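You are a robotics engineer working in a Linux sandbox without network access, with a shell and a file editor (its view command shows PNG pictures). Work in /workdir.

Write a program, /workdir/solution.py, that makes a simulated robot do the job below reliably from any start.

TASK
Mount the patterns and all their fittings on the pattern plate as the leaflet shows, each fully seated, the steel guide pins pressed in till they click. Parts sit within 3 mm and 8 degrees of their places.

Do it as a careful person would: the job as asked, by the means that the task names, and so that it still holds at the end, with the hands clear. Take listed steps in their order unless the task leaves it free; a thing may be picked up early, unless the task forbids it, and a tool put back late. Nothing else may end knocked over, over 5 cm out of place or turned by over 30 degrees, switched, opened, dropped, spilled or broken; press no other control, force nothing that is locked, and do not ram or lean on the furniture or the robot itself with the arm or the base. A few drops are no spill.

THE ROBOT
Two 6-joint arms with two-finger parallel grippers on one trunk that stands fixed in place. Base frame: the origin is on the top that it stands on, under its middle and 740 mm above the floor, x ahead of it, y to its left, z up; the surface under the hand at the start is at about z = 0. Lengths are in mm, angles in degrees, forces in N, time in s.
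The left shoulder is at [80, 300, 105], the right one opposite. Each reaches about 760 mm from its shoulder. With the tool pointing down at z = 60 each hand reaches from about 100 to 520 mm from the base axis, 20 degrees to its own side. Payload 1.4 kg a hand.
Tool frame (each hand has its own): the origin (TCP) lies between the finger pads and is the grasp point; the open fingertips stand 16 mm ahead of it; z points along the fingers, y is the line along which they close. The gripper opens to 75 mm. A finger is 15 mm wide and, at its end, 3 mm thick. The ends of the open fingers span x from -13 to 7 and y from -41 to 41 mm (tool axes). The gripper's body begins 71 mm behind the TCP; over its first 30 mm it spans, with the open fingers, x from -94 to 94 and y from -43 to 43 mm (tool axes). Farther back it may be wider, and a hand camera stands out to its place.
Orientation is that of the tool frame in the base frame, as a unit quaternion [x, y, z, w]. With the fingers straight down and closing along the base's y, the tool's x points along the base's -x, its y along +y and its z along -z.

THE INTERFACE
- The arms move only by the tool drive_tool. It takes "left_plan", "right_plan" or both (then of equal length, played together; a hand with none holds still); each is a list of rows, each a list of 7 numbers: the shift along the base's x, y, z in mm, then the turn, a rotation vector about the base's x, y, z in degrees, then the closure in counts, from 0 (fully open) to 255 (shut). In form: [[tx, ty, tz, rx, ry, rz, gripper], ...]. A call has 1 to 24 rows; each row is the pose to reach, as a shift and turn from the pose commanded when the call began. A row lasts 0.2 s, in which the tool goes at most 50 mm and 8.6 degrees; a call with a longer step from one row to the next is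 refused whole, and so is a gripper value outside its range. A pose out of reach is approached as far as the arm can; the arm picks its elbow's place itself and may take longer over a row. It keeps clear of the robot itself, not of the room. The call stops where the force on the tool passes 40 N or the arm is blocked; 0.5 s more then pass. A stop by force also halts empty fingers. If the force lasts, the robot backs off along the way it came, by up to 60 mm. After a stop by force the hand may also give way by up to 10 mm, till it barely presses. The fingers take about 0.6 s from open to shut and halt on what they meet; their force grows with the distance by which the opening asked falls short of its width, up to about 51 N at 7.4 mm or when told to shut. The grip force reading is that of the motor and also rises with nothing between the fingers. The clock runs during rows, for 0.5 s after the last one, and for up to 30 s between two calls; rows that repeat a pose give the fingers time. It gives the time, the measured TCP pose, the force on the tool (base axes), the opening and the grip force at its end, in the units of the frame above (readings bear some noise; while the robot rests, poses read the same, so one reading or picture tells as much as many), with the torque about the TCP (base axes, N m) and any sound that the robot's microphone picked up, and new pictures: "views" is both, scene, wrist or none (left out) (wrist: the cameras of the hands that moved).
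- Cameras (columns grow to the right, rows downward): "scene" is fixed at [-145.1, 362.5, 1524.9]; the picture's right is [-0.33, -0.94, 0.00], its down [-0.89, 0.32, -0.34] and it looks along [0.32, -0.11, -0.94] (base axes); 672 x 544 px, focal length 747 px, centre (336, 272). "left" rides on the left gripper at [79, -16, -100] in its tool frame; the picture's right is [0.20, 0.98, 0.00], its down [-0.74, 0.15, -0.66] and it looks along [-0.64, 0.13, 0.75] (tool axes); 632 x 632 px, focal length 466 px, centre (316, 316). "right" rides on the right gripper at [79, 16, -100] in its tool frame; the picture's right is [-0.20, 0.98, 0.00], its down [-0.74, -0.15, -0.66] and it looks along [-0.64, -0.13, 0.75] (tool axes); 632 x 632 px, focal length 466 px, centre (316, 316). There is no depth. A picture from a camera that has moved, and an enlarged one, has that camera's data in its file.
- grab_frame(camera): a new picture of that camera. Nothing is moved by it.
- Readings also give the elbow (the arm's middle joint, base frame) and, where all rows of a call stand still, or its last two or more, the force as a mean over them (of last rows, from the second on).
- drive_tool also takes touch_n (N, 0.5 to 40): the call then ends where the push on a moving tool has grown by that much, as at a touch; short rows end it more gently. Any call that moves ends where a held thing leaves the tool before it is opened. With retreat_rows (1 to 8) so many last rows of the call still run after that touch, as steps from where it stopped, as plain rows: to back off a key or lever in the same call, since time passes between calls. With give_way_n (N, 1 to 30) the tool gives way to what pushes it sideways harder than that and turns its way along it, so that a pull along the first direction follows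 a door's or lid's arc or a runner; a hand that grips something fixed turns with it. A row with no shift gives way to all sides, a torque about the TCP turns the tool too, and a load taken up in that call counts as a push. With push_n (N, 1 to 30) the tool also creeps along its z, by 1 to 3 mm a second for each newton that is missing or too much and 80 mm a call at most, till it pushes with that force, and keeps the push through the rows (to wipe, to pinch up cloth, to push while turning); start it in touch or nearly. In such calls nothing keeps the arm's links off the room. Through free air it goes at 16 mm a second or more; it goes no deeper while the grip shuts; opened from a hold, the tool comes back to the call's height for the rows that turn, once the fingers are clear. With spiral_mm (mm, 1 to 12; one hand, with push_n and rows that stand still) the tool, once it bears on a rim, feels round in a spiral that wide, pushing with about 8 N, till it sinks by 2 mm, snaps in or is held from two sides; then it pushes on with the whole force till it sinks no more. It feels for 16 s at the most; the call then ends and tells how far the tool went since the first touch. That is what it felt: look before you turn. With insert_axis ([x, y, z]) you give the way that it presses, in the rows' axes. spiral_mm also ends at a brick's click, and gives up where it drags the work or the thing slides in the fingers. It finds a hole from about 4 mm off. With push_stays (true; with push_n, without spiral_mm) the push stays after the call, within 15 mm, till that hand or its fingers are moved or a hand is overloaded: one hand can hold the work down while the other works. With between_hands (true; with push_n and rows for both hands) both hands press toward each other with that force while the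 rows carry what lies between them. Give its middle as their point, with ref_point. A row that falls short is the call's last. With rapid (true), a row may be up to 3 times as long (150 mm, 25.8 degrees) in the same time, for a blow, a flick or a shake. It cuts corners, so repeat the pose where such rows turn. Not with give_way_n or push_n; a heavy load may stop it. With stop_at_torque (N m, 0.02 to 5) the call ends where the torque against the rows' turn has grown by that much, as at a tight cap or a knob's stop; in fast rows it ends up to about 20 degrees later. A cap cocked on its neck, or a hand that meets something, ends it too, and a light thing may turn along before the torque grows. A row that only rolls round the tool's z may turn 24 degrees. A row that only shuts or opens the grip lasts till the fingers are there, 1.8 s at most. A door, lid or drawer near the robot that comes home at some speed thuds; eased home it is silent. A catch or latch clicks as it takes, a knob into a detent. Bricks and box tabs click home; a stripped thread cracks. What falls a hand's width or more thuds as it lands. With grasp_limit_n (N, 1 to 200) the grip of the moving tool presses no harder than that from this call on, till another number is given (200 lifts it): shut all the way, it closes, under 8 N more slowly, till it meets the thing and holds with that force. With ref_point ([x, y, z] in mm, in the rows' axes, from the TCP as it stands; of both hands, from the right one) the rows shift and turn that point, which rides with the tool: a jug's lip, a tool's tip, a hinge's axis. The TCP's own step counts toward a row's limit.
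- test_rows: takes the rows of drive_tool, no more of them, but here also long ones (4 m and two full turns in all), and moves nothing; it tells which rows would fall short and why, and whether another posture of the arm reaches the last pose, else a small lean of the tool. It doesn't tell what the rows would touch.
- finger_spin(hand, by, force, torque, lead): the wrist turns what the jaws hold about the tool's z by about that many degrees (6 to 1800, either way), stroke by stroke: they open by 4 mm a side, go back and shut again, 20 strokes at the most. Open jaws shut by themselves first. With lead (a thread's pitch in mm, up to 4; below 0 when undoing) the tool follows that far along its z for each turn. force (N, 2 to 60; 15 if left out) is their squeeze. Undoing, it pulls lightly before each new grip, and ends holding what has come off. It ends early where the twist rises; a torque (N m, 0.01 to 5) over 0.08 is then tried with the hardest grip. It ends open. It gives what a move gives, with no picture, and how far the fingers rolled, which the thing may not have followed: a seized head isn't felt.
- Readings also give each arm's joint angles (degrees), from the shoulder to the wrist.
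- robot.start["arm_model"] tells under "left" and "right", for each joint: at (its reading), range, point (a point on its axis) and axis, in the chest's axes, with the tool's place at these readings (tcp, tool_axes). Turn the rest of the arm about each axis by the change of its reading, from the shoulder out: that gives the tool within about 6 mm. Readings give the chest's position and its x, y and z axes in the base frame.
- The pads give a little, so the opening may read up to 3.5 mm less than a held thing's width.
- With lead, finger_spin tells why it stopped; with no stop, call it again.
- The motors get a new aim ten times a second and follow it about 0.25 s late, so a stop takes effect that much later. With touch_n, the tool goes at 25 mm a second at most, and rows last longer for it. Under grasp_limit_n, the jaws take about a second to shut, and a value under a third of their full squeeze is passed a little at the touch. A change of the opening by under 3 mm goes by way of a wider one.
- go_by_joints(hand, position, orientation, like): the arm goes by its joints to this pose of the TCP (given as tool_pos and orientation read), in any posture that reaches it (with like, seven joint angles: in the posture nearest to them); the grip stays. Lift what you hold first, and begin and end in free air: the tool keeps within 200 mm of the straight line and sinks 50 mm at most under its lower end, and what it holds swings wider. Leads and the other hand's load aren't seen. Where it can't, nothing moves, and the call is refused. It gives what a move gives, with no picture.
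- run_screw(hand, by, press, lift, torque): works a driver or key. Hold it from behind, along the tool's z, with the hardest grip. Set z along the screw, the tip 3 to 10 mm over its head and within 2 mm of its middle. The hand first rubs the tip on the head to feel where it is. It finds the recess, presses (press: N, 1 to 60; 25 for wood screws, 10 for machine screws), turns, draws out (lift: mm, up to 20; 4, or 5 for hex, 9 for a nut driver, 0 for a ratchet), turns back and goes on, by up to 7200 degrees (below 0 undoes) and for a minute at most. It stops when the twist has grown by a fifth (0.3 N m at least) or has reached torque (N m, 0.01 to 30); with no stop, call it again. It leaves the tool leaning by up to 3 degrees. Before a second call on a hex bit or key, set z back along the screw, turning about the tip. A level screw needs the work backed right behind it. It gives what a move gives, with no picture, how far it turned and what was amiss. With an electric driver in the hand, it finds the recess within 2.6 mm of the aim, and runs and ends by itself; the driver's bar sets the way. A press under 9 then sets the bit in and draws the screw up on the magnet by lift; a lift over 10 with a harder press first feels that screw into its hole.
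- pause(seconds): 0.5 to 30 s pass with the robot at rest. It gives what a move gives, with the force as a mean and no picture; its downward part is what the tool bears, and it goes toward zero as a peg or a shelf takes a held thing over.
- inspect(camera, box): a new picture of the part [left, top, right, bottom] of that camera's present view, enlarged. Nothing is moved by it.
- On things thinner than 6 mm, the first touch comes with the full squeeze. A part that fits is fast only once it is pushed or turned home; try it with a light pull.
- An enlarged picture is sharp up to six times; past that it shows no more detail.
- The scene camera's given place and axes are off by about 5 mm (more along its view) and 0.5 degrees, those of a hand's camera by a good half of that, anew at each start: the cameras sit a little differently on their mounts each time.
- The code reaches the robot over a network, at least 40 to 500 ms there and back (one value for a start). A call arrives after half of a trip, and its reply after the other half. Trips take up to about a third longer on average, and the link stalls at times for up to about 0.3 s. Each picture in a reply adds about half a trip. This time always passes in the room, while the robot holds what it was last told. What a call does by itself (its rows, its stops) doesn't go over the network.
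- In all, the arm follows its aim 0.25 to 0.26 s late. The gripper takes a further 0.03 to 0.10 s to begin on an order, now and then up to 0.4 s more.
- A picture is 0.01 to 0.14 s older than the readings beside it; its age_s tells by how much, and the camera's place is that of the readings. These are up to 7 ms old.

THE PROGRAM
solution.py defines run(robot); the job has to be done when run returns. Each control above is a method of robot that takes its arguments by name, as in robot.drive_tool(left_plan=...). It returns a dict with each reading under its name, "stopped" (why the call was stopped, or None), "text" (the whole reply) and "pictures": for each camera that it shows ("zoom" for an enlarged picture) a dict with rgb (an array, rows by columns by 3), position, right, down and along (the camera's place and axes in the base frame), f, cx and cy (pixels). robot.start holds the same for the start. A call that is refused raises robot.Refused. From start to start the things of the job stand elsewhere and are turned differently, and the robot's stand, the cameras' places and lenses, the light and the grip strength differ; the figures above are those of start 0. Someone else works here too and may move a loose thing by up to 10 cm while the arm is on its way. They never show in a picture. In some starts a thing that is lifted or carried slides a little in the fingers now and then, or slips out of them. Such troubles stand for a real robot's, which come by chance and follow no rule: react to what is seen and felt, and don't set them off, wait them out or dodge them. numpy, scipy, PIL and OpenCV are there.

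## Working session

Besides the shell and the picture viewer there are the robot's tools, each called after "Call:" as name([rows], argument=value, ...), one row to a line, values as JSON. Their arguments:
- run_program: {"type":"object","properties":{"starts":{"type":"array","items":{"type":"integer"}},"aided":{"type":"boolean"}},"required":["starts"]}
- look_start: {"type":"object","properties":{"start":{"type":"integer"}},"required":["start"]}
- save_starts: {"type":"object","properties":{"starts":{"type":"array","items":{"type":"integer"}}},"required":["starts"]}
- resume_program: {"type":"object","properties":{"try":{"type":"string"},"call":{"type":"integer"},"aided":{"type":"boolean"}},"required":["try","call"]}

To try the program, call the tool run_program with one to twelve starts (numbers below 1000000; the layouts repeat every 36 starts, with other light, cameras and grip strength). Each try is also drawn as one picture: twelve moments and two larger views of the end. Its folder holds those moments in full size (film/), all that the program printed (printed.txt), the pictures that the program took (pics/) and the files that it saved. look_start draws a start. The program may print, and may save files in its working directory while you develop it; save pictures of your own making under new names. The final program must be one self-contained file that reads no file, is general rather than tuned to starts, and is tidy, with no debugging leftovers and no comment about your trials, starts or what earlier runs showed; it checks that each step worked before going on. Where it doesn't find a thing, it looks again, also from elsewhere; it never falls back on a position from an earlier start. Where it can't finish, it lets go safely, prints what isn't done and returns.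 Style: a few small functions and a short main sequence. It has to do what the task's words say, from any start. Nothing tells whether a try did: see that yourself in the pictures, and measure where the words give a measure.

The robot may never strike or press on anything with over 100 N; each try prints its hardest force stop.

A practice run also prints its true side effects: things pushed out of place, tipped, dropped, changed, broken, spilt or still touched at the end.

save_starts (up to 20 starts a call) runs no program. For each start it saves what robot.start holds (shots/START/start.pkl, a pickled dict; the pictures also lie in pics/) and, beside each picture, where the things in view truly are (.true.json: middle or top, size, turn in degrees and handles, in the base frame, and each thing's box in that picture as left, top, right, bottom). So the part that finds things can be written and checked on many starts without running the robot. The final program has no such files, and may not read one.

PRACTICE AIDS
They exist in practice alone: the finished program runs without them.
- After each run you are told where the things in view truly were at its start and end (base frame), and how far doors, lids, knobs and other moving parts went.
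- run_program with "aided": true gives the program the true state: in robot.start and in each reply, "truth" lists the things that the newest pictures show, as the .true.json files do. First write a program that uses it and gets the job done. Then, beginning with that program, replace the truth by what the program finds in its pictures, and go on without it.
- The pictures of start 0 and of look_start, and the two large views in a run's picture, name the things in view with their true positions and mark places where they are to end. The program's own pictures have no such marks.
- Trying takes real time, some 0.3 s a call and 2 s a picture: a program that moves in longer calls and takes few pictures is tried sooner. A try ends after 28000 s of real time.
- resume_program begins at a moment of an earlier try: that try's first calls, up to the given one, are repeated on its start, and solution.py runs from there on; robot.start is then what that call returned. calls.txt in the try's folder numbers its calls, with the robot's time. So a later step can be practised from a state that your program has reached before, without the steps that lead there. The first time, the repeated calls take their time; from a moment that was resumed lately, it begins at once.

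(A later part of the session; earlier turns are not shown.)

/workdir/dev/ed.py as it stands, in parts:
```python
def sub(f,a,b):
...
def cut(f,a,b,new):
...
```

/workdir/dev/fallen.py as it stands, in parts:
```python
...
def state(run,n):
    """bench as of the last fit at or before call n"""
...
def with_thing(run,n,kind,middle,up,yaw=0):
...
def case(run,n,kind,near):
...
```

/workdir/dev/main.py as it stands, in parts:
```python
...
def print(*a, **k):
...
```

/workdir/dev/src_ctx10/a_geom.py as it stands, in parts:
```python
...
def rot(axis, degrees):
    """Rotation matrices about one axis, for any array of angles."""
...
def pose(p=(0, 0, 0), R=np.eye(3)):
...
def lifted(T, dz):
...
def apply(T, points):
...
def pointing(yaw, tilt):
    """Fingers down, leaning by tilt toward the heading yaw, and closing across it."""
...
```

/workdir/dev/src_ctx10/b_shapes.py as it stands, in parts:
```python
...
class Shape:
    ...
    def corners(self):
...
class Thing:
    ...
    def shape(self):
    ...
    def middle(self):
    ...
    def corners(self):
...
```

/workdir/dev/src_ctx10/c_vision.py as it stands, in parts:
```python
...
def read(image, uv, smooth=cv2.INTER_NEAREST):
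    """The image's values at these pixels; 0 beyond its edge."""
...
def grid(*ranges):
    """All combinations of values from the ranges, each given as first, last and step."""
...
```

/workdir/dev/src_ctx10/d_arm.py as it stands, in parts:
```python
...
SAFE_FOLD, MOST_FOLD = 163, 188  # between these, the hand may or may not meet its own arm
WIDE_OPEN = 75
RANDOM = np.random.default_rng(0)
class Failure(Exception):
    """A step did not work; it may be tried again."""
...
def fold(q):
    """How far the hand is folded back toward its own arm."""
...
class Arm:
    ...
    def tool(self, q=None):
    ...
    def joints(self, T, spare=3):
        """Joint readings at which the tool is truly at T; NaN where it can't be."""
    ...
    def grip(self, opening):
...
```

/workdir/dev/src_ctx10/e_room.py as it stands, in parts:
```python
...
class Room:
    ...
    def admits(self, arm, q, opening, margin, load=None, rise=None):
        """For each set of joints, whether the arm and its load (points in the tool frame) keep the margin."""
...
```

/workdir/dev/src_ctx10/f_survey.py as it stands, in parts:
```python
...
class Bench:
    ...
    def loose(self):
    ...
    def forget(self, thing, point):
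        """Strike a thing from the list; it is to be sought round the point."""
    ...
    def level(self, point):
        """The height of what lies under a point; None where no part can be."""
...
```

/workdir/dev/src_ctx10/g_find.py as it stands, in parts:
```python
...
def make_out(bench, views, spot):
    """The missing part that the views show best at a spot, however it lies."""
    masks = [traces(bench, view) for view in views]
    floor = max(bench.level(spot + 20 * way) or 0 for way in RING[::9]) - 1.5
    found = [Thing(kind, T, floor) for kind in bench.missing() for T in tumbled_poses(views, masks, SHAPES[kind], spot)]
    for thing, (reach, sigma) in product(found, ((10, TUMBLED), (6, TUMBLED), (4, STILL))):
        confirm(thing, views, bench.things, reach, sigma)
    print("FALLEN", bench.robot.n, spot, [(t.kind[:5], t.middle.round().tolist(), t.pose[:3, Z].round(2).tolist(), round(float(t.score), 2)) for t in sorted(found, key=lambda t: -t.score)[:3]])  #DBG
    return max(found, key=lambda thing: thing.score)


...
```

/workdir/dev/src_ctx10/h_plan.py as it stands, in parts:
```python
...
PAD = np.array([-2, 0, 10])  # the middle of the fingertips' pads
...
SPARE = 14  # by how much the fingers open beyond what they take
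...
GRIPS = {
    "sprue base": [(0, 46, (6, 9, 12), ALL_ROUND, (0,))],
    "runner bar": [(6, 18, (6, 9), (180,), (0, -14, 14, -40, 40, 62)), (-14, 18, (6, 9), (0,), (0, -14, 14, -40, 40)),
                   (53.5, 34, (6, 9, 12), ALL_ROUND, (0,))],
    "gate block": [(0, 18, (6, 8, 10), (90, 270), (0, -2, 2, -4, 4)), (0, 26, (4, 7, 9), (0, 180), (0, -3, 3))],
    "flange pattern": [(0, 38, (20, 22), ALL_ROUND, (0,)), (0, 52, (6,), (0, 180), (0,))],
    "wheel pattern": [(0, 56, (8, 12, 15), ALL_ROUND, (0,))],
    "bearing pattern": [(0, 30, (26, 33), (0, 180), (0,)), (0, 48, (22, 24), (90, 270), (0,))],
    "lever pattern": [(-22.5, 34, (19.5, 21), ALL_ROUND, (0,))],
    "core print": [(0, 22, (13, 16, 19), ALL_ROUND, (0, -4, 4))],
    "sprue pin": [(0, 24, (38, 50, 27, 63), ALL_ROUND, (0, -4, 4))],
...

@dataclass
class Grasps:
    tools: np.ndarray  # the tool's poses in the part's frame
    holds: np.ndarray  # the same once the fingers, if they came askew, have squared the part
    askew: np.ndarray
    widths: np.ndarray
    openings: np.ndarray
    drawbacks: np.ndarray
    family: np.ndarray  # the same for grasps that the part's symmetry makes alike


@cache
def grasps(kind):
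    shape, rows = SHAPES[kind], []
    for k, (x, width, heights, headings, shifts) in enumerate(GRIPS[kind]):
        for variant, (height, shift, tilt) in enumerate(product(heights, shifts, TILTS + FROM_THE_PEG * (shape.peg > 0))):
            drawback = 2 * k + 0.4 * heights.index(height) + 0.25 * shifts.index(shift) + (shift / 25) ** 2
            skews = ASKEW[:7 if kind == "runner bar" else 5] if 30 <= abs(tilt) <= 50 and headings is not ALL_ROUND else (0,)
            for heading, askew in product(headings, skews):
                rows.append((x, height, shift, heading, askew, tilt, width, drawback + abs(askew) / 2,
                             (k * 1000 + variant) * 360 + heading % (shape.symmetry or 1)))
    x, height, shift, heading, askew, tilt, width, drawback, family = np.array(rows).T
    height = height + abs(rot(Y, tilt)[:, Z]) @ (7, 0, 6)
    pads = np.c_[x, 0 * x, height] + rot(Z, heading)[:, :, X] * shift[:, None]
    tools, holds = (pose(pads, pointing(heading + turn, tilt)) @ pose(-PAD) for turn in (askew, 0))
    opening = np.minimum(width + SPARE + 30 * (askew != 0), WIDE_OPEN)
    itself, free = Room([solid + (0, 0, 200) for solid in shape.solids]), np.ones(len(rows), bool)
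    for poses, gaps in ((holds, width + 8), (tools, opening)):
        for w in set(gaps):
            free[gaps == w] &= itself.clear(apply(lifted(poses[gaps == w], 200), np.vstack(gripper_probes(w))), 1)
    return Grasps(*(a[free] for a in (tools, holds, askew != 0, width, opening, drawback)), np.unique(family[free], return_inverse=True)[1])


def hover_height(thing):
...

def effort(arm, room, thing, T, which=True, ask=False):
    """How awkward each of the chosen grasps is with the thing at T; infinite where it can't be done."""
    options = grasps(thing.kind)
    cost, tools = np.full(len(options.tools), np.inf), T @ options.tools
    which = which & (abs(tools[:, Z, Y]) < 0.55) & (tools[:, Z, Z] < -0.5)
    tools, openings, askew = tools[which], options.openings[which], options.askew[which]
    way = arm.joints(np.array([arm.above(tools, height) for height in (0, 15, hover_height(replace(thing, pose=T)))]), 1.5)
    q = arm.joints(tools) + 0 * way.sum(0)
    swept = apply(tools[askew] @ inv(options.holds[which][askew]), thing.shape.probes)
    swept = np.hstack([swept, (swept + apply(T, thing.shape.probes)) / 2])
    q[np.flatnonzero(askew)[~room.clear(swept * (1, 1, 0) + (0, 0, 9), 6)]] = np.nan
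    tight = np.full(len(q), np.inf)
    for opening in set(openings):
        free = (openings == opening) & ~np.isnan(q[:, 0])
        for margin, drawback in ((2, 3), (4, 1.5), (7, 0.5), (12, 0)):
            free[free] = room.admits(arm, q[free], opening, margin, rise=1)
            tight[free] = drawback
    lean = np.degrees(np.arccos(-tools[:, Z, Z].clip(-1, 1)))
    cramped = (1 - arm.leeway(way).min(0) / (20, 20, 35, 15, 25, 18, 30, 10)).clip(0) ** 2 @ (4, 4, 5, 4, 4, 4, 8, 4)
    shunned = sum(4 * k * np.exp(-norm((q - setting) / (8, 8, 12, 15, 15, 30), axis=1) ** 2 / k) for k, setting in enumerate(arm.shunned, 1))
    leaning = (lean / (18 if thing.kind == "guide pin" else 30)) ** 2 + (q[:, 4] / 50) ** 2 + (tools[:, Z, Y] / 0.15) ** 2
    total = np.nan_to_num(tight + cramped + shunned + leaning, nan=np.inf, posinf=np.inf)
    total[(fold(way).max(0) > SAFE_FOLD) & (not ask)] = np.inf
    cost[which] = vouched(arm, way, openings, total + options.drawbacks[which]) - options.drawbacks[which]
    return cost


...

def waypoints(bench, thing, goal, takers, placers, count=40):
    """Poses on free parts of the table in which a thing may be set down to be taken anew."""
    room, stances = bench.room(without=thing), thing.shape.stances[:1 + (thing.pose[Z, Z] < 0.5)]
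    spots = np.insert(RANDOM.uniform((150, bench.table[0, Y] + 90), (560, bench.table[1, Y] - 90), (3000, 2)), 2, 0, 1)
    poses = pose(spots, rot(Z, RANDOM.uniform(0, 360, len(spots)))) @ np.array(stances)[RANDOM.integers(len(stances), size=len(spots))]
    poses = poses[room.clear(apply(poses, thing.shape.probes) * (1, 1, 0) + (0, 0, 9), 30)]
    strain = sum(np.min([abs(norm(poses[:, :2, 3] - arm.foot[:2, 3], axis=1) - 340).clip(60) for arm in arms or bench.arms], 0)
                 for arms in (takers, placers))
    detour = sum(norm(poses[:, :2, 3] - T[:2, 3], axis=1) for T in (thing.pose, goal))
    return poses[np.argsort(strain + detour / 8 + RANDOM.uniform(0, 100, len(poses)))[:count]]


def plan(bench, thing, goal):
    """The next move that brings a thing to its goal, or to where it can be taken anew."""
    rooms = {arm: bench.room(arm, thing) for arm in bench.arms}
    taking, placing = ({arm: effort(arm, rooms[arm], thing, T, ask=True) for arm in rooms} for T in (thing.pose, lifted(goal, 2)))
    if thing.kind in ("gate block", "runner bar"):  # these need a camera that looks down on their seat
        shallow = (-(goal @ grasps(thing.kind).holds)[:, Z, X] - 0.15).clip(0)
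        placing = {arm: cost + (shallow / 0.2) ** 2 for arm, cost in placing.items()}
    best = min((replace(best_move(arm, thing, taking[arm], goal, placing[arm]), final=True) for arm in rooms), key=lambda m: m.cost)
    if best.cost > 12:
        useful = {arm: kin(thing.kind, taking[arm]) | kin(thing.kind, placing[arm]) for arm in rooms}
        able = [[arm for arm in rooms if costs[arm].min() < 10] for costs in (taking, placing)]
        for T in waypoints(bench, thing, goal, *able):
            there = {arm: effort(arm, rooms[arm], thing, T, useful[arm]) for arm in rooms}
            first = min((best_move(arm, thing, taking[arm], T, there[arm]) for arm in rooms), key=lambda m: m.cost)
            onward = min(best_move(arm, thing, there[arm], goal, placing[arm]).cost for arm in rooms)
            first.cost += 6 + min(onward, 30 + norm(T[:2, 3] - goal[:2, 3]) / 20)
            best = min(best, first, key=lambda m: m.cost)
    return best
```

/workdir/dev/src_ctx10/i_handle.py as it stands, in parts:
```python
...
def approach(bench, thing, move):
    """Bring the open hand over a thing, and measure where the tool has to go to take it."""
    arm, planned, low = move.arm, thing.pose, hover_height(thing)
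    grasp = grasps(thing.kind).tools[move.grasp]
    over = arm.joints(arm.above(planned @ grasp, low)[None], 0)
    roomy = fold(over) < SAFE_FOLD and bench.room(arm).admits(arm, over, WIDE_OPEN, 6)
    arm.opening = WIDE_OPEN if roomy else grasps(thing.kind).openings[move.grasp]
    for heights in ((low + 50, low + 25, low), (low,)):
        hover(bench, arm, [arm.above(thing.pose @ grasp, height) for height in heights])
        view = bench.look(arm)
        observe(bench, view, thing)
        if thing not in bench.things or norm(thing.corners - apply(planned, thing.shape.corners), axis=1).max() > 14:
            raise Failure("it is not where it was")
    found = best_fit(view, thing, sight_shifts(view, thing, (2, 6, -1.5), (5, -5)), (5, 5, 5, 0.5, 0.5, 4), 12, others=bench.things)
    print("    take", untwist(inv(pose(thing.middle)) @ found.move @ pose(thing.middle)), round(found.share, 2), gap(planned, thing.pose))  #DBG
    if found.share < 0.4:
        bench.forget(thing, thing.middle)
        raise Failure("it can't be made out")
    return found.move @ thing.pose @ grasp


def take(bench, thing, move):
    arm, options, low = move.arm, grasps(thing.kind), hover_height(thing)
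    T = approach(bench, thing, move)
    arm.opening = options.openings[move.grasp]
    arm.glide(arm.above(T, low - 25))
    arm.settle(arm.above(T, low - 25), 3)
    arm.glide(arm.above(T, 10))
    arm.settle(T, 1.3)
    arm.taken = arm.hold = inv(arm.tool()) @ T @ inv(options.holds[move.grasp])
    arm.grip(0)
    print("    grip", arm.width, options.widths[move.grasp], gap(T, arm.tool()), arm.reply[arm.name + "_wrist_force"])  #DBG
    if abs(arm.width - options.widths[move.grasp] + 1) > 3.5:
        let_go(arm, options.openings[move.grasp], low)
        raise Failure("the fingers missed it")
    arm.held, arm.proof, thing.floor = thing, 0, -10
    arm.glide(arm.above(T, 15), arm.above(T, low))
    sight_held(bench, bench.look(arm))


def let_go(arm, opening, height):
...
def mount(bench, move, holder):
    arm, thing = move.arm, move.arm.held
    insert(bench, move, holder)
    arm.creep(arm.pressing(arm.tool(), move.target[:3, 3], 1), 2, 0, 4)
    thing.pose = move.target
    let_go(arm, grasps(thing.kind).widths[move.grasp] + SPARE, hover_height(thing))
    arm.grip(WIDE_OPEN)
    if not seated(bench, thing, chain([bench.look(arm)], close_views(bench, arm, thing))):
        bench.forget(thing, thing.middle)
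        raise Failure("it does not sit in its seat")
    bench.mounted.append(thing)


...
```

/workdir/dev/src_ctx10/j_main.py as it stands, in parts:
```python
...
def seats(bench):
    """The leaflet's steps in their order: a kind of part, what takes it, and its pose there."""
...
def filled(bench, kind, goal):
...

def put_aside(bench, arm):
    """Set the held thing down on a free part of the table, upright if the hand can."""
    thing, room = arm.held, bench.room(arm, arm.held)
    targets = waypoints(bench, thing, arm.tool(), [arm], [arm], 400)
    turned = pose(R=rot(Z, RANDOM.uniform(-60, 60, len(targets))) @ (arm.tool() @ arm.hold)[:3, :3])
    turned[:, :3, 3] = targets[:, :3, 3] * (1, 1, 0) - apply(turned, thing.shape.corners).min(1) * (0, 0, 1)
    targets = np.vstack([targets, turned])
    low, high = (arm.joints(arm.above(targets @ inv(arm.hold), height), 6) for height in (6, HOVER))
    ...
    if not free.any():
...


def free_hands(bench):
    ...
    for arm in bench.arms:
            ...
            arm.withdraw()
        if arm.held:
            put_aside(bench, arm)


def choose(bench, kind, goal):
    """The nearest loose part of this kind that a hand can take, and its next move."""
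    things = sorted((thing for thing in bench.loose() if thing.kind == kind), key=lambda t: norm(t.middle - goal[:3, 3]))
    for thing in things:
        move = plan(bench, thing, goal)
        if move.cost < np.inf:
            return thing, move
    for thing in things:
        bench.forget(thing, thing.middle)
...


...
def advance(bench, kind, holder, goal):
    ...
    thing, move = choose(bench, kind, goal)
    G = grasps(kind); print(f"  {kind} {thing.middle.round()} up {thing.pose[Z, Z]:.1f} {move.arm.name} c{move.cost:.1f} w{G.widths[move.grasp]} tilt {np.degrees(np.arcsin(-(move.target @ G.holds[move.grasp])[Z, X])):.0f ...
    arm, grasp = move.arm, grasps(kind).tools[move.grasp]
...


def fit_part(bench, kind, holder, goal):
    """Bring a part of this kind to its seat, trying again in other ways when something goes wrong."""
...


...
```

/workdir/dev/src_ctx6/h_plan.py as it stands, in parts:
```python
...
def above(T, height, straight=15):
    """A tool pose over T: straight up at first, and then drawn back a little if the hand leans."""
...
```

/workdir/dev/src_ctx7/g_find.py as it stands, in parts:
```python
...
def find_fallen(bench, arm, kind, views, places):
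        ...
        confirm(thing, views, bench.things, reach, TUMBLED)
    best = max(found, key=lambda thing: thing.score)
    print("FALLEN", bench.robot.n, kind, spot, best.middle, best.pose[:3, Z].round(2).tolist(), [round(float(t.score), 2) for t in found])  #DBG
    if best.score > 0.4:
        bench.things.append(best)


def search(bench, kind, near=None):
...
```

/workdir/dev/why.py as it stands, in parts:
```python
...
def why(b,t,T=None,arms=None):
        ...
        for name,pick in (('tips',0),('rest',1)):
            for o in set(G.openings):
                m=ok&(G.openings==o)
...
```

```bash
cd /workdir; python3 - <<'E'
exec(open('/workdir/dev/ed.py').read())
cut('h_plan.py','@dataclass\nclass Grasps:','@cache\ndef grasps','''@dataclass
class Grasp:
    """A way to take a part, or, with arrays for its fields, many of them."""
    tool: np.ndarray  # the tool's pose in the part's frame
    hold: np.ndarray  # the same once the fingers, if they came askew, have squared the part
    askew: np.ndarray
    width: np.ndarray  # NaN if it isn't known
    opening: np.ndarray
    drawback: np.ndarray
    family: np.ndarray  # the same for grasps that the part's symmetry makes alike

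    def __getitem__(self, which):
        return Grasp(*(values[which] for values in vars(self).values()))


''')
sub('h_plan.py','''    return Grasps(*(a[free] for a in (tools, holds, askew != 0, width, opening, drawback)), np.unique(family[free], return_inverse=True)[1])
''','''    return Grasp(tools, holds, askew != 0, width, opening, drawback, np.unique(family, return_inverse=True)[1])[free]


def pinches(thing):
    """Ways to pinch a thing from above just as it lies, for when none of its proper grasps can be had."""
    heading, tilt, rise, shift = grid((0, 345, 15), (-30, 45, 15), (-2, 6, 4), (-6, 6, 6)).T
    pads = thing.middle + np.outer(rise, (0, 0, 1)) + rot(Z, heading)[:, :, X] * shift[:, None]
    tools = inv(thing.pose) @ pose(pads, pointing(heading, tilt)) @ pose(-PAD)
    across = apply(inv(tools), thing.shape.corners)[..., Y]
    tools, width = tools @ pose(np.outer(across.max(1) + across.min(1), (0, 0.5, 0))), np.ptp(across, axis=1)
    stuck = 6 * abs(tools[:, Z, Y]) + 8 * (thing.pose[Z, Z] < -0.5) * (abs(tilt) < 25)  # these could not roll it toward upright
    drawback = width / 4 + (rise + abs(shift)) / 4 + stuck
    return Grasp(tools, tools, width < 0, width * np.nan, 2 * np.ceil(width / 2) + 8, drawback, np.arange(len(width)))[width < 66]
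''')
cut('h_plan.py','def effort(','    way = arm.joints','''def effort(arm, room, thing, T, options, which=True, ask=False):
    """How awkward each of the chosen grasps is with the thing at T; infinite where it can't be done."""
    cost, tools = np.full(len(options.tool), np.inf), T @ options.tool
    which = which & (abs(tools[:, Z, Y]) < 0.55) & (tools[:, Z, Z] < -0.5)
    options, tools = options[which], tools[which]
    openings, askew = options.opening, options.askew
''')
sub('h_plan.py','inv(options.holds[which][askew])','inv(options.hold[askew])')
sub('h_plan.py','total + options.drawbacks[which]) - options.drawbacks[which]','total + options.drawback) - options.drawback')
cut('h_plan.py','@dataclass\nclass Move:','def waypoints','''@dataclass
class Move:
    cost: float
    arm: Arm
    grasp: Grasp
    target: np.ndarray = None  # where the thing goes, if that matters
    final: bool = False


def best_move(arm, options, taking, target, placing):
    """The cheapest pair of like grasps for taking a thing and for setting it down at the target."""
    placing, cheapest = np.where(options.askew, np.inf, placing), np.full(options.family.max() + 1, np.inf)
    np.minimum.at(cheapest, options.family, placing)
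    total = taking + options.drawback + cheapest[options.family]
    take = total.argmin()
    place = np.where(options.family == options.family[take], placing, np.inf).argmin()
    return Move(total[take], arm, options[take], target @ options.hold[place] @ inv(options.hold[take]))


def kin(options, cost, most=12):
    """The grasps that are like one of the cheapest."""
    ranked = options.family[np.argsort(cost + options.drawback)[:np.isfinite(cost).sum()]]
    return np.isin(options.family, list(dict.fromkeys(ranked))[:most])


''')
cut('h_plan.py','def plan(',None,'''def plan(bench, thing, goal):
    """The next move that brings a thing to its goal, or to where it can be taken anew."""
    rooms, options = {arm: bench.room(arm, thing) for arm in bench.arms}, grasps(thing.kind)
    taking, placing = ({arm: effort(arm, rooms[arm], thing, T, options, ask=True) for arm in rooms} for T in (thing.pose, lifted(goal, 2)))
    if min(cost.min() for cost in placing.values()) == np.inf:
        raise Failure("no hand can get at its seat")
    if thing.kind in ("gate block", "runner bar"):  # these need a camera that looks down on their seat
        shallow = (-(goal @ options.hold)[:, Z, X] - 0.15).clip(0)
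        placing = {arm: cost + (shallow / 0.2) ** 2 for arm, cost in placing.items()}
    best = min((replace(best_move(arm, options, taking[arm], goal, placing[arm]), final=True) for arm in rooms), key=lambda m: m.cost)
    if best.cost > 12:
        useful = {arm: kin(options, taking[arm]) | kin(options, placing[arm]) for arm in rooms}
        able = [[arm for arm in rooms if costs[arm].min() < 10] for costs in (taking, placing)]
        for T in waypoints(bench, thing, goal, *able):
            there = {arm: effort(arm, rooms[arm], thing, T, options, useful[arm]) for arm in rooms}
            first = min((best_move(arm, options, taking[arm], T, there[arm]) for arm in rooms), key=lambda m: m.cost)
            onward = min(best_move(arm, options, there[arm], goal, placing[arm]).cost for arm in rooms)
            first.cost += 6 + min(onward, 30 + norm(T[:2, 3] - goal[:2, 3]) / 20)
            best = min(best, first, key=lambda m: m.cost)
    return best


def plan_pinch(bench, thing):
    """A move that just gets a thing away from where it lies."""
    options = pinches(thing)
    costs = {arm: effort(arm, bench.room(arm, thing), thing, thing.pose, options, ask=True) + options.drawback for arm in bench.arms}
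    return min((Move(cost.min(), arm, options[cost.argmin()]) for arm, cost in costs.items()), key=lambda m: m.cost)
''')
sub('i_handle.py','''    grasp = grasps(thing.kind).tools[move.grasp]
''','''    grasp = move.grasp.tool
''')
sub('i_handle.py','grasps(thing.kind).openings[move.grasp]','move.grasp.opening')
sub('i_handle.py','arm, options, low = move.arm, grasps(thing.kind), hover_height(thing)','arm, grasp, low = move.arm, move.grasp, hover_height(thing)')
sub('i_handle.py','arm.opening = options.openings[move.grasp]','arm.opening = grasp.opening')
sub('i_handle.py','inv(options.holds[move.grasp])','inv(grasp.hold)')
sub('i_handle.py','arm.width, options.widths[move.grasp], gap','arm.width, grasp.width, gap')
sub('i_handle.py','''    if abs(arm.width - options.widths[move.grasp] + 1) > 3.5:
        let_go(arm, options.openings[move.grasp], low)''','''    if arm.width < 6 or abs(arm.width - grasp.width + 1) > 3.5:
        let_go(arm, grasp.opening, low)''')
sub('i_handle.py','grasps(thing.kind).widths[move.grasp] + SPARE','move.grasp.width + SPARE')
cut('j_main.py','def put_aside','    turned[:, :3, 3]','''def put_aside(bench, arm):
    """Set the held thing down on a free part of the table: upright if the hand can, else nearly so, or for a pin lying."""
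    thing, room = arm.held, bench.room(arm, arm.held)
    targets = waypoints(bench, thing, arm.tool(), [arm], [arm], 400)
    turned = pose(R=pointing(*RANDOM.uniform((0, -45), (360, 50), (len(targets), 2)).T) @ arm.hold[:3, :3])
    turned = turned[np.argsort(abs(turned[:, Z, Z]) if thing.shape.peg else -turned[:, Z, Z])]
''')
sub('j_main.py','''        if arm.held:
            put_aside(bench, arm)
''','''        if arm.held:
            put_aside(bench, arm)
        elif arm.opening < WIDE_OPEN and fold(arm.q) < SAFE_FOLD and bench.room(arm).admits(arm, arm.q[None], WIDE_OPEN, 6):
            arm.grip(WIDE_OPEN)
''')
cut('j_main.py','def choose(','    for thing in things:\n        bench.forget','''def choose(bench, kind, goal):
    """The nearest loose part that is of this kind or lies in the way and that a hand can take, and its next move."""
    distances = {thing: norm(thing.middle - goal[:3, 3]) for thing in bench.loose()}
    things = [t for t in sorted(distances, key=distances.get) if t.kind == kind or (distances[t] < 50 and bench.level(t.middle))]
    for thing in things:
        if thing.kind == kind and (move := plan(bench, thing, goal)).cost < np.inf or (move := plan_pinch(bench, thing)).cost < np.inf:
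            return thing, move
''')
cut('j_main.py','    G = grasps(kind); print','def fit_part','''    G = move.grasp; TT = thing.pose if move.target is None else move.target; print(f"  {thing.kind} {thing.middle.round()} up {thing.pose[Z, Z]:.1f} {move.arm.name} c{move.cost:.1f} w{G.width} tilt {np.degrees(np.arcsin(-(TT @ G.hold)[Z, X])):.0f} pad {apply(G.hold, [PAD])[0].round()} final {move.final} {TT[:2, 3].round()} call {bench.robot.n} q {move.arm.joints(thing.pose @ G.tool, -90).round()}")  #DBG
    arm = move.arm
    arm.shunned.append(arm.joints(thing.pose @ move.grasp.tool, -90))
    take(bench, thing, move)
    if move.target is None:
        put_aside(bench, arm)
        return bench.forget(thing, thing.middle)
    arm.shunned[-1] = arm.joints(move.target @ move.grasp.tool, -90)
    if move.final:
        mount(bench, move, holder)
    else:
        set_down(bench, arm, move.target)
    arm.shunned.pop()


''')
sub('g_find.py','''    return max(found, key=lambda thing: thing.score)
''','''    best = max(found, key=lambda thing: thing.score)
    if best.kind == "gate block":  # it looks the same on each of its long sides
        rolls = best.pose @ pose(best.shape.centre, rot(Y, [0, 90, 180, 270])) @ pose(-best.shape.centre)
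        best.pose = rolls[rolls[:, Z, Z].argmax()]
    return best
''')
E
sed -i 's/G\.tools/G.tool/g; s/G\.openings/G.opening/g; s/G\.holds/G.hold/g' dev/why.py
cat > /tmp/a.py <<'E'
exec(open('/workdir/dev/fallen.py').read())
C=[case('039_start16',470,'gate block',(375,265)),with_thing('039_start21',740,'gate block',(369,-185,29),(0,0,1),33),with_thing('039_start23',516,'gate block',(326,201,29),(0,0,1),90),with_thing('039_start23',776,'core print',(383,162,31.2),(.7,.7,-.05)),
 with_thing('039_start16',1178,'core print',(115,98,15.5),(0,0,-1)),with_thing('039_start16',1178,'core print',(500,-100,15.5),(0,0,-1))]
b=state('039_start16',280); C.append(with_thing('039_start16',280,'bearing pattern',(520,0,26),(0.2,0,-1))); C.append(with_thing('039_start16',280,'bearing pattern',(520,0,18),(0,1,0)))
C.append(with_thing('039_start16',280,'flange pattern',(520,0,17),(0,0,-1)));C.append(with_thing('039_start16',280,'gate block',(520,0,13),(0,1,0)));C.append(with_thing('039_start16',280,'runner bar',(520,0,12),(0,1,0.3)))
C.append(with_thing('039_start16',280,'sprue base',(520,0,12.5),(0,0,-1)));C.append(with_thing('039_start16',280,'wheel pattern',(520,0,15.5),(0,0,-1)))
def set_down(b,arm,T): print('     down',T[:3,3].round(),'up',T[2,2].round(2))
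for b,t in C:
    t.pose=lifted(t.pose,(b.level(t.middle) or 0)-t.corners[:,2].min())
    b.things=[x for x in b.things if x is t or x in b.mounted or x.kind=='rack' or norm(x.middle-t.middle)>90]
    goal=[g for k,h,g in seats(b) if k==t.kind and not filled(b,k,g)][0]
    t0=time.time()
    try: m=plan(b,t,goal); c=(round(m.cost,1),m.final,m.target[2,2].round(1))
    except Failure as f: c=f
    t1=time.time(); p=plan_pinch(b,t)
    print(t.kind,t.middle.round(),'up',t.pose[2,2].round(1),'plan',c,'pinch',round(p.cost,1),p.arm.name,p.grasp.opening,np.degrees(np.arcsin(-(t.pose@p.grasp.tool)[Z,X])).round(),'t',round(t1-t0,1),round(time.time()-t1,1))
    if p.cost<np.inf:
        a=p.arm; a.held=t; a.hold=inv(p.grasp.hold); a.q=a.joints(a.above(t.pose@p.grasp.tool,45),-9); a.width=p.grasp.opening-8
        try: put_aside(b,a)
        except Failure as f: print(f)
E
python3 /tmp/a.py
```

```text
gate block [375. 265.  29.] up 1.0 plan (np.float64(inf), True, np.float64(1.0)) pinch 10.7 left 38.0 15.0 t 1.8 0.2
     down [419. 473.   0.] up 1.0
gate block [ 369. -185.   29.] up 1.0 plan (np.float64(inf), True, np.float64(1.0)) pinch 12.1 right 38.0 15.0 t 2.3 0.2
     down [ 401. -324.    0.] up 1.0
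gate block [326. 201.  29.] up 1.0 plan (np.float64(7.9), True, np.float64(1.0)) pinch 10.3 left 32.0 30.0 t 0.4 0.2
     down [257.  45.   0.] up 1.0
core print [383. 162.  31.] up -0.1 plan (np.float64(48.4), False, np.float64(-0.1)) pinch 11.8 left 38.0 0.0 t 5.0 0.4
     down [320.  63.  11.] up -0.0
core print [115.  98.  16.] up -1.0 plan (np.float64(inf), True, np.float64(1.0)) pinch 6.3 right 32.0 30.0 t 4.4 0.6
     down [ 348. -351.   23.] up -0.47
core print [ 500. -100.   16.] up -1.0 plan (np.float64(inf), True, np.float64(1.0)) pinch 9.3 right 32.0 30.0 t 5.3 0.3
     down [ 454. -346.   22.] up -0.41
bearing pattern [520.   0.  25.] up -1.0 plan (np.float64(inf), True, np.float64(1.0)) pinch 10.0 left 46.0 30.0 t 3.4 0.6
     down [232. 555.  48.] up -0.48
bearing pattern [520.   0.  18.] up 0.0 plan (np.float64(inf), True, np.float64(1.0)) pinch 19.4 left 58.0 30.0 t 4.1 0.3
     down [317. 496.  18.] up 0.0
flange pattern [520.   0.  17.] up -1.0 plan (np.float64(inf), True, np.float64(1.0)) pinch 13.5 right 60.0 30.0 t 1.3 0.3
     down [ 362. -357.   49.] up -0.27
gate block [520.   0.  13.] up 0.0 plan (np.float64(inf), True, np.float64(1.0)) pinch 8.3 left 30.0 30.0 t 1.8 0.4
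     down [373. 503.   7.] up 0.89Traceback (most recent call last):
  File "/tmp/a.py", line 11, in <module>
    goal=[g for k,h,g in seats(b) if k==t.kind and not filled(b,k,g)][0]
         ~~~~~~~~~~~~~~~~~~~~~~~~~~~~~~~~~~~~~~~~~~~~~~~~~~~~~~~~~~~~^^^
IndexError: list index out of range
```

```bash
cd /workdir && cat build.sh && cat dev/run1.py && wc -l src/*.py && ls runs | tail -5
```

```text
#!/bin/bash
# build.sh            final;   build.sh dev/run1.py [snapshot file]   dev
cd /workdir
if [ $# = 0 ]; then cat src/*.py | grep -v '#DBG' > solution.py
else cat src/*.py dev/tap.py dev/main.py $1 > solution.py
  if [ -n "$2" ]; then n=$(basename $2 .pkl | sed 's/snap_//'); echo "RESUME = ($n, '$(base64 -w0 $2)')" >> solution.py; fi
fi
python3 -c "import ast;ast.parse(open('solution.py').read())" && wc -l solution.py
def run(robot):
    b, k0 = begin(robot)
    for again in range(2):
        for k, (kind, holder, goal) in enumerate(seats(b)):
            if not filled(b, kind, goal):
                if not any(a.held for a in b.arms): snapshot(b, k)
                if k >= LAST: return
                fit_part(b, kind, holder, goal)
                if not filled(b, kind, goal) and STOP: return finish(b)
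        finish(b)
        snapshot(b, 19)
        inspect_work(b)
        lacking = WANTED - Counter(thing.kind for thing in b.mounted)
        if not lacking: break
    finish(b)
    import time
    print("DONE", dict(lacking), "cpu", round(time.process_time()))
LAST, STOP = 19, False
   107 src/a_geom.py
   204 src/b_shapes.py
   260 src/c_vision.py
   236 src/d_arm.py
    99 src/e_room.py
   221 src/f_survey.py
   297 src/g_find.py
   187 src/h_plan.py
   270 src/i_handle.py
   168 src/j_main.py
  2049 total
041_start19
041_start20
041_start22
041_start23
042_start0
```

```bash
cd /workdir && cat src/j_main.py
```

```text
# -------------------------------------------------------------------- task

PATIENCE = 4  # how often the same thing may go wrong with one part
PIN_HOLDERS = [("core print", ("flange pattern", "wheel pattern", "lever pattern")), ("sprue pin", ("sprue base",)),
               ("riser pin", ("runner bar",)), ("guide pin", ("bush",))]


def seats(bench):
    """The leaflet's steps in their order: a kind of part, what takes it, and its pose there."""
    for kind, x, y, turn in RECESSES:
        yield kind, bench.plate, bench.plate.pose @ flat(x, y, RECESS_FLOOR, turn)
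    for kind, holders in PIN_HOLDERS:
        for holder in [thing for thing in bench.mounted if thing.kind in holders]:
            x, z, _ = holder.shape.hole
            yield kind, holder, holder.pose @ flat(x, 0, z - SHAPES[kind].peg)


def filled(bench, kind, goal):
    return any(thing.kind == kind and norm(gap(thing.pose, goal)[:3]) < 10 for thing in bench.mounted)


def put_aside(bench, arm):
    """Set the held thing down on a free part of the table: upright if the hand can, else nearly so, or for a pin lying."""
    thing, room = arm.held, bench.room(arm, arm.held)
    targets = waypoints(bench, thing, arm.tool(), [arm], [arm], 400)
    turned = pose(R=pointing(*RANDOM.uniform((0, -45), (360, 50), (len(targets), 2)).T) @ arm.hold[:3, :3])
    turned = turned[np.argsort(abs(turned[:, Z, Z]) if thing.shape.peg else -turned[:, Z, Z])]
    turned[:, :3, 3] = targets[:, :3, 3] * (1, 1, 0) - apply(turned, thing.shape.corners).min(1) * (0, 0, 1)
    targets = np.vstack([targets, turned])
    low, high = (arm.joints(arm.above(targets @ inv(arm.hold), height), 6) for height in (6, HOVER))
    free = room.admits(arm, low + 0 * high, arm.width + SPARE, 8, rise=0)
    if not free.any():
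        raise Failure("there is no place to set it down")
    set_down(bench, arm, targets[free.argmax()])


def free_hands(bench):
    """Get both hands empty and clear of everything."""
    for arm in bench.arms:
        if arm.held and arm.width < 6:
            bench.forget(arm.held, arm.tool()[:3, 3])
            arm.held = None
        if not arm.held and arm.opening < arm.width + 6:
            arm.grip(min(arm.width + SPARE, WIDE_OPEN))
        if arm.held or arm.tool()[Z, 3] < 100:
            arm.withdraw()
        if arm.held:
            put_aside(bench, arm)
        elif arm.opening < WIDE_OPEN and fold(arm.q) < SAFE_FOLD and bench.room(arm).admits(arm, arm.q[None], WIDE_OPEN, 6):
            arm.grip(WIDE_OPEN)


def choose(bench, kind, goal):
    """The nearest loose part that is of this kind or lies in the way and that a hand can take, and its next move."""
    distances = {thing: norm(thing.middle - goal[:3, 3]) for thing in bench.loose()}
    things = [t for t in sorted(distances, key=distances.get) if t.kind == kind or (distances[t] < 50 and bench.level(t.middle))]
    for thing in things:
        if thing.kind == kind and (move := plan(bench, thing, goal)).cost < np.inf or (move := plan_pinch(bench, thing)).cost < np.inf:
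            return thing, move
    for thing in things:
        bench.forget(thing, thing.middle)
    raise Failure("no hand can take it" if things else "it is nowhere to be seen")


def catch_up(bench, kind, goal):
    """Look for the parts that have strayed; one of this kind that proves to be in its seat stays there."""
    while bench.last_seen:
        search(bench, *bench.last_seen.popitem())
    if not any(thing.kind == kind for thing in bench.loose()):
        search(bench, kind)
    for thing in bench.loose():
        places = apply(goal, thing.shape.corners)
        if thing.kind == kind and norm(thing.corners[:, None] - places, axis=2).min(1).max() < 7:
            found, thing.pose, thing.floor = thing.pose, goal, goal[Z, 3] + seat_depth(thing) + 1.5
            arm = min(bench.arms, key=lambda arm: arm.strain(thing.middle))
            if seated(bench, thing, close_views(bench, arm, thing), 2):
                bench.mounted.append(thing)
            else:
                thing.pose = found


def advance(bench, kind, holder, goal):
    """Make one move with a part of this kind: into its seat, or to where it can be taken anew."""
    thing, move = choose(bench, kind, goal)
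    G = move.grasp; TT = thing.pose if move.target is None else move.target; print(f"  {thing.kind} {thing.middle.round()} up {thing.pose[Z, Z]:.1f} {move.arm.name} c{move.cost:.1f} w{G.width} tilt {np.degrees(np.arcsin(-(TT @ G.hold)[Z, X])):.0f} pad {apply(G.hold, [PAD])[0].round()} final {move.final} {TT[:2, 3].round()} call {bench.robot.n} q {move.arm.joints(thing.pose @ G.tool, -90).round()}")  #DBG
    arm = move.arm
    arm.shunned.append(arm.joints(thing.pose @ move.grasp.tool, -90))
    take(bench, thing, move)
    if move.target is None:
        put_aside(bench, arm)
        return bench.forget(thing, thing.middle)
    arm.shunned[-1] = arm.joints(move.target @ move.grasp.tool, -90)
    if move.final:
        mount(bench, move, holder)
    else:
        set_down(bench, arm, move.target)
    arm.shunned.pop()


def fit_part(bench, kind, holder, goal):
    """Bring a part of this kind to its seat, trying again in other ways when something goes wrong."""
    troubles = Counter()
    for arm in bench.arms:
        arm.shunned = []
    for _ in range(16):
        try:
            free_hands(bench)
            catch_up(bench, kind, goal)
            if not filled(bench, kind, goal):
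                advance(bench, kind, holder, goal)
        except Failure as failure:
            print("FAILURE", bench.robot.n, kind, failure)  #DBG
            troubles[str(failure)] += 1
        if filled(bench, kind, goal):
            return
        if max(troubles.values(), default=0) > PATIENCE:
            break
    print(f"A {kind} could not be mounted: {'; '.join(troubles) or 'it stayed out of reach'}.")


def inspect_work(bench):
    """Look at all mounted parts once more; those that have left their seats count as missing."""
    parts = [thing for thing in bench.mounted if thing.kind in WANTED]
    for arm in bench.arms:
        own = [t for t in parts if norm(t.middle - arm.foot[:3, 3]) < norm(t.middle - bench.other(arm).foot[:3, 3])]
        views = sweep(bench, arm, np.array([t.middle for t in own]), 2, limit=4) if own else []
        for thing in own:
            clear = [view for view in views if showing(view, thing, bench.things) > 0.3]
            if not seated(bench, thing, chain(clear, close_views(bench, arm, thing))):
                print("UNSEATED", bench.robot.n, thing.kind, thing.middle)  #DBG
                bench.mounted.remove(thing)
                bench.forget(thing, thing.middle)


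def finish(bench):
    """Leave both hands empty and clear of the work."""
    for _ in range(4):
        try:
            free_hands(bench)
            for arm in bench.arms:
                bench.park(arm)
            return
        except Failure as failure:
            print(f"The hands are not yet clear: {failure}.")


def assemble(bench):
    """Fill the empty seats in the leaflet's order, then check them all."""
    for kind, holder, goal in seats(bench):
        if not filled(bench, kind, goal):
            fit_part(bench, kind, holder, goal)
    finish(bench)
    inspect_work(bench)


def run(robot):
    bench = Bench(robot)
    try:
        survey(bench)
        for _ in range(2):
            if bench.lacking():
                assemble(bench)
    except (Failure, robot.Refused) as failure:
        print(f"The job had to be broken off: {failure}.")
    finish(bench)
    print("Not mounted: " + ", ".join(bench.lacking().elements()) if bench.lacking() else "All parts are mounted.")
```

```bash
cd /workdir && ./build.sh dev/run1.py && cat dev/main.py && cat dev/tap.py && cat dev/d.sh
```

```text
2147 solution.py

RESUME = None
def snapshot(b, k):
    import pickle
    r = b.robot; b.robot = None
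    for a in b.arms: a.robot = None; a.reply = {x: y for x, y in a.reply.items() if x != 'pictures'}
    import io
    class P(pickle.Pickler):
        def reducer_override(s, o):
            return NotImplemented
        def persistent_id(s, o):
            return o.__name__ if isinstance(o, type) and o.__name__ in ('Bench', 'Arm', 'Thing', 'Sighting') else None
    import copyreg
    def plain(o): return dict(o.__dict__)
    T = list(dict.fromkeys(b.things + b.mounted))
    d = dict(k=k, arms=[{x: y for x, y in a.__dict__.items() if x not in ('lens', 'held', 'robot')} for a in b.arms], things=[plain(t) for t in T],
             mounted=[T.index(t) for t in b.mounted], table=b.table, leaflet=plain(b.leaflet), lens=[{**a.lens, 'rgb': a.lens['rgb'].shape} for a in b.arms])
    pickle.dump(d, open(f'snap_{r.n}.pkl', 'wb'))
    b.robot = r
    for a in b.arms: a.robot = r
def restore(robot, d):
    b = Bench.__new__(Bench); b.robot = robot; b.arms = []
    for x, lens in zip(d['arms'], d['lens']):
        a = Arm.__new__(Arm); a.__dict__.update(x); a.robot = robot; a.held = None; a.taken = np.eye(4); a.proof = 0; a.shunned = []; a.low[2] = 24; a.high[3] = 87; a.lens = {**lens, 'rgb': np.zeros(lens['rgb'], np.uint8)}; b.arms.append(a)
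    b.things = [Thing(**t) for t in d['things']]; b.mounted = [b.things[i] for i in d['mounted']]; b.plate = b.mounted[0]
    b.table, b.leaflet, b.unseen, b.sightings = d['table'], Thing(**d['leaflet']), [], []
    b.last_seen = {}
    return b
def begin(robot):
    import pickle, base64, time
    np.set_printoptions(precision=1, suppress=True, linewidth=200)
    robot = Tap(robot)
    if RESUME:
        d = pickle.loads(base64.b64decode(RESUME[1])); robot.n = RESUME[0]
        return restore(robot, d), d['k']
    b = Bench(robot); survey(b); print('survey', robot.n, round(time.process_time()), b.missing(), [(t.kind, round(float(t.score), 2)) for t in b.loose() if t.score < .7])
    return b, 0
import builtins
_dbg = open('dbg.txt', 'w')
def print(*a, **k):
    builtins.print(*a, file=_dbg, flush=True)
    if not str(a[0]).startswith(' '): builtins.print(*a)
_fit, _fits = fit, open('fits.pkl', 'wb')
def fit(view, things, sigma, reach, axes=None, others=()):
    import pickle, sys
    found = _fit(view, things, sigma, reach, axes, others)
    who = sys._getframe(1).f_code.co_name
    if who == 'best_fit': return found
    if hasattr(view, 'arm') and who not in ('sight_plate', '<listcomp>', 'confirm'):
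        T = list(dict.fromkeys(list(things) + list(others)))
        pickle.dump(dict(n=view.arm.robot.n, who=who, camera=view.camera, open=cv2.imencode('.png', view.open)[1], all=[(t.kind, t.pose, t.floor) for t in T],
                         things=[T.index(t) for t in things], others=[T.index(t) for t in others], sigma=sigma, reach=reach, axes=axes, move=found.move, share=found.share), _fits); _fits.flush()
    return found
_best = best_fit
def best_fit(view, thing, starts, sigma, reach, axes=None, others=()):
    import pickle, sys
    found = _best(view, thing, starts, sigma, reach, axes, others)
    if hasattr(view, 'arm'):
        T = list(dict.fromkeys([thing] + list(others)))
        pickle.dump(dict(n=view.arm.robot.n, who=sys._getframe(1).f_code.co_name, camera=view.camera, open=cv2.imencode('.png', view.open)[1], all=[(t.kind, t.pose, t.floor) for t in T],
                         things=[0], others=[T.index(t) for t in others], sigma=sigma, reach=reach, axes=axes, move=found.move, share=found.share), _fits); _fits.flush()
    return found


class Tap:
    """dev only: logs calls and replies"""
    def __init__(s, robot):
        s.r = robot; s.start = robot.start; s.Refused = robot.Refused; s.n = 0; s.last = robot.start
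        s.f = open('log.pkl', 'wb'); s.dump('start', {}, robot.start)
    def dump(s, name, kw, r):
        import pickle
        r = dict(r); r['pictures'] = {k: {**p, 'rgb': cv2.imencode('.png', p['rgb'])[1]} for k, p in (r.get('pictures') or {}).items()}
        pickle.dump((s.n, name, kw, r), s.f); s.f.flush()
    def __getattr__(s, name):
        def call(**kw):
            s.n += 1
            r = getattr(s.r, name)(**kw); s.dump(name, kw, r)
            if r.get('stopped'): print('   [stopped]', s.n, r['stopped'])
            return r
        return call
#!/bin/bash
# d.sh [run]  short debug log
r=${1:-$(ls -d /workdir/runs/* | tail -1)}; [ -d $r ] || r=/workdir/runs/$r
grep -v 'settle\|    held\|    plate' $r/dbg.txt | cut -c1-175
```

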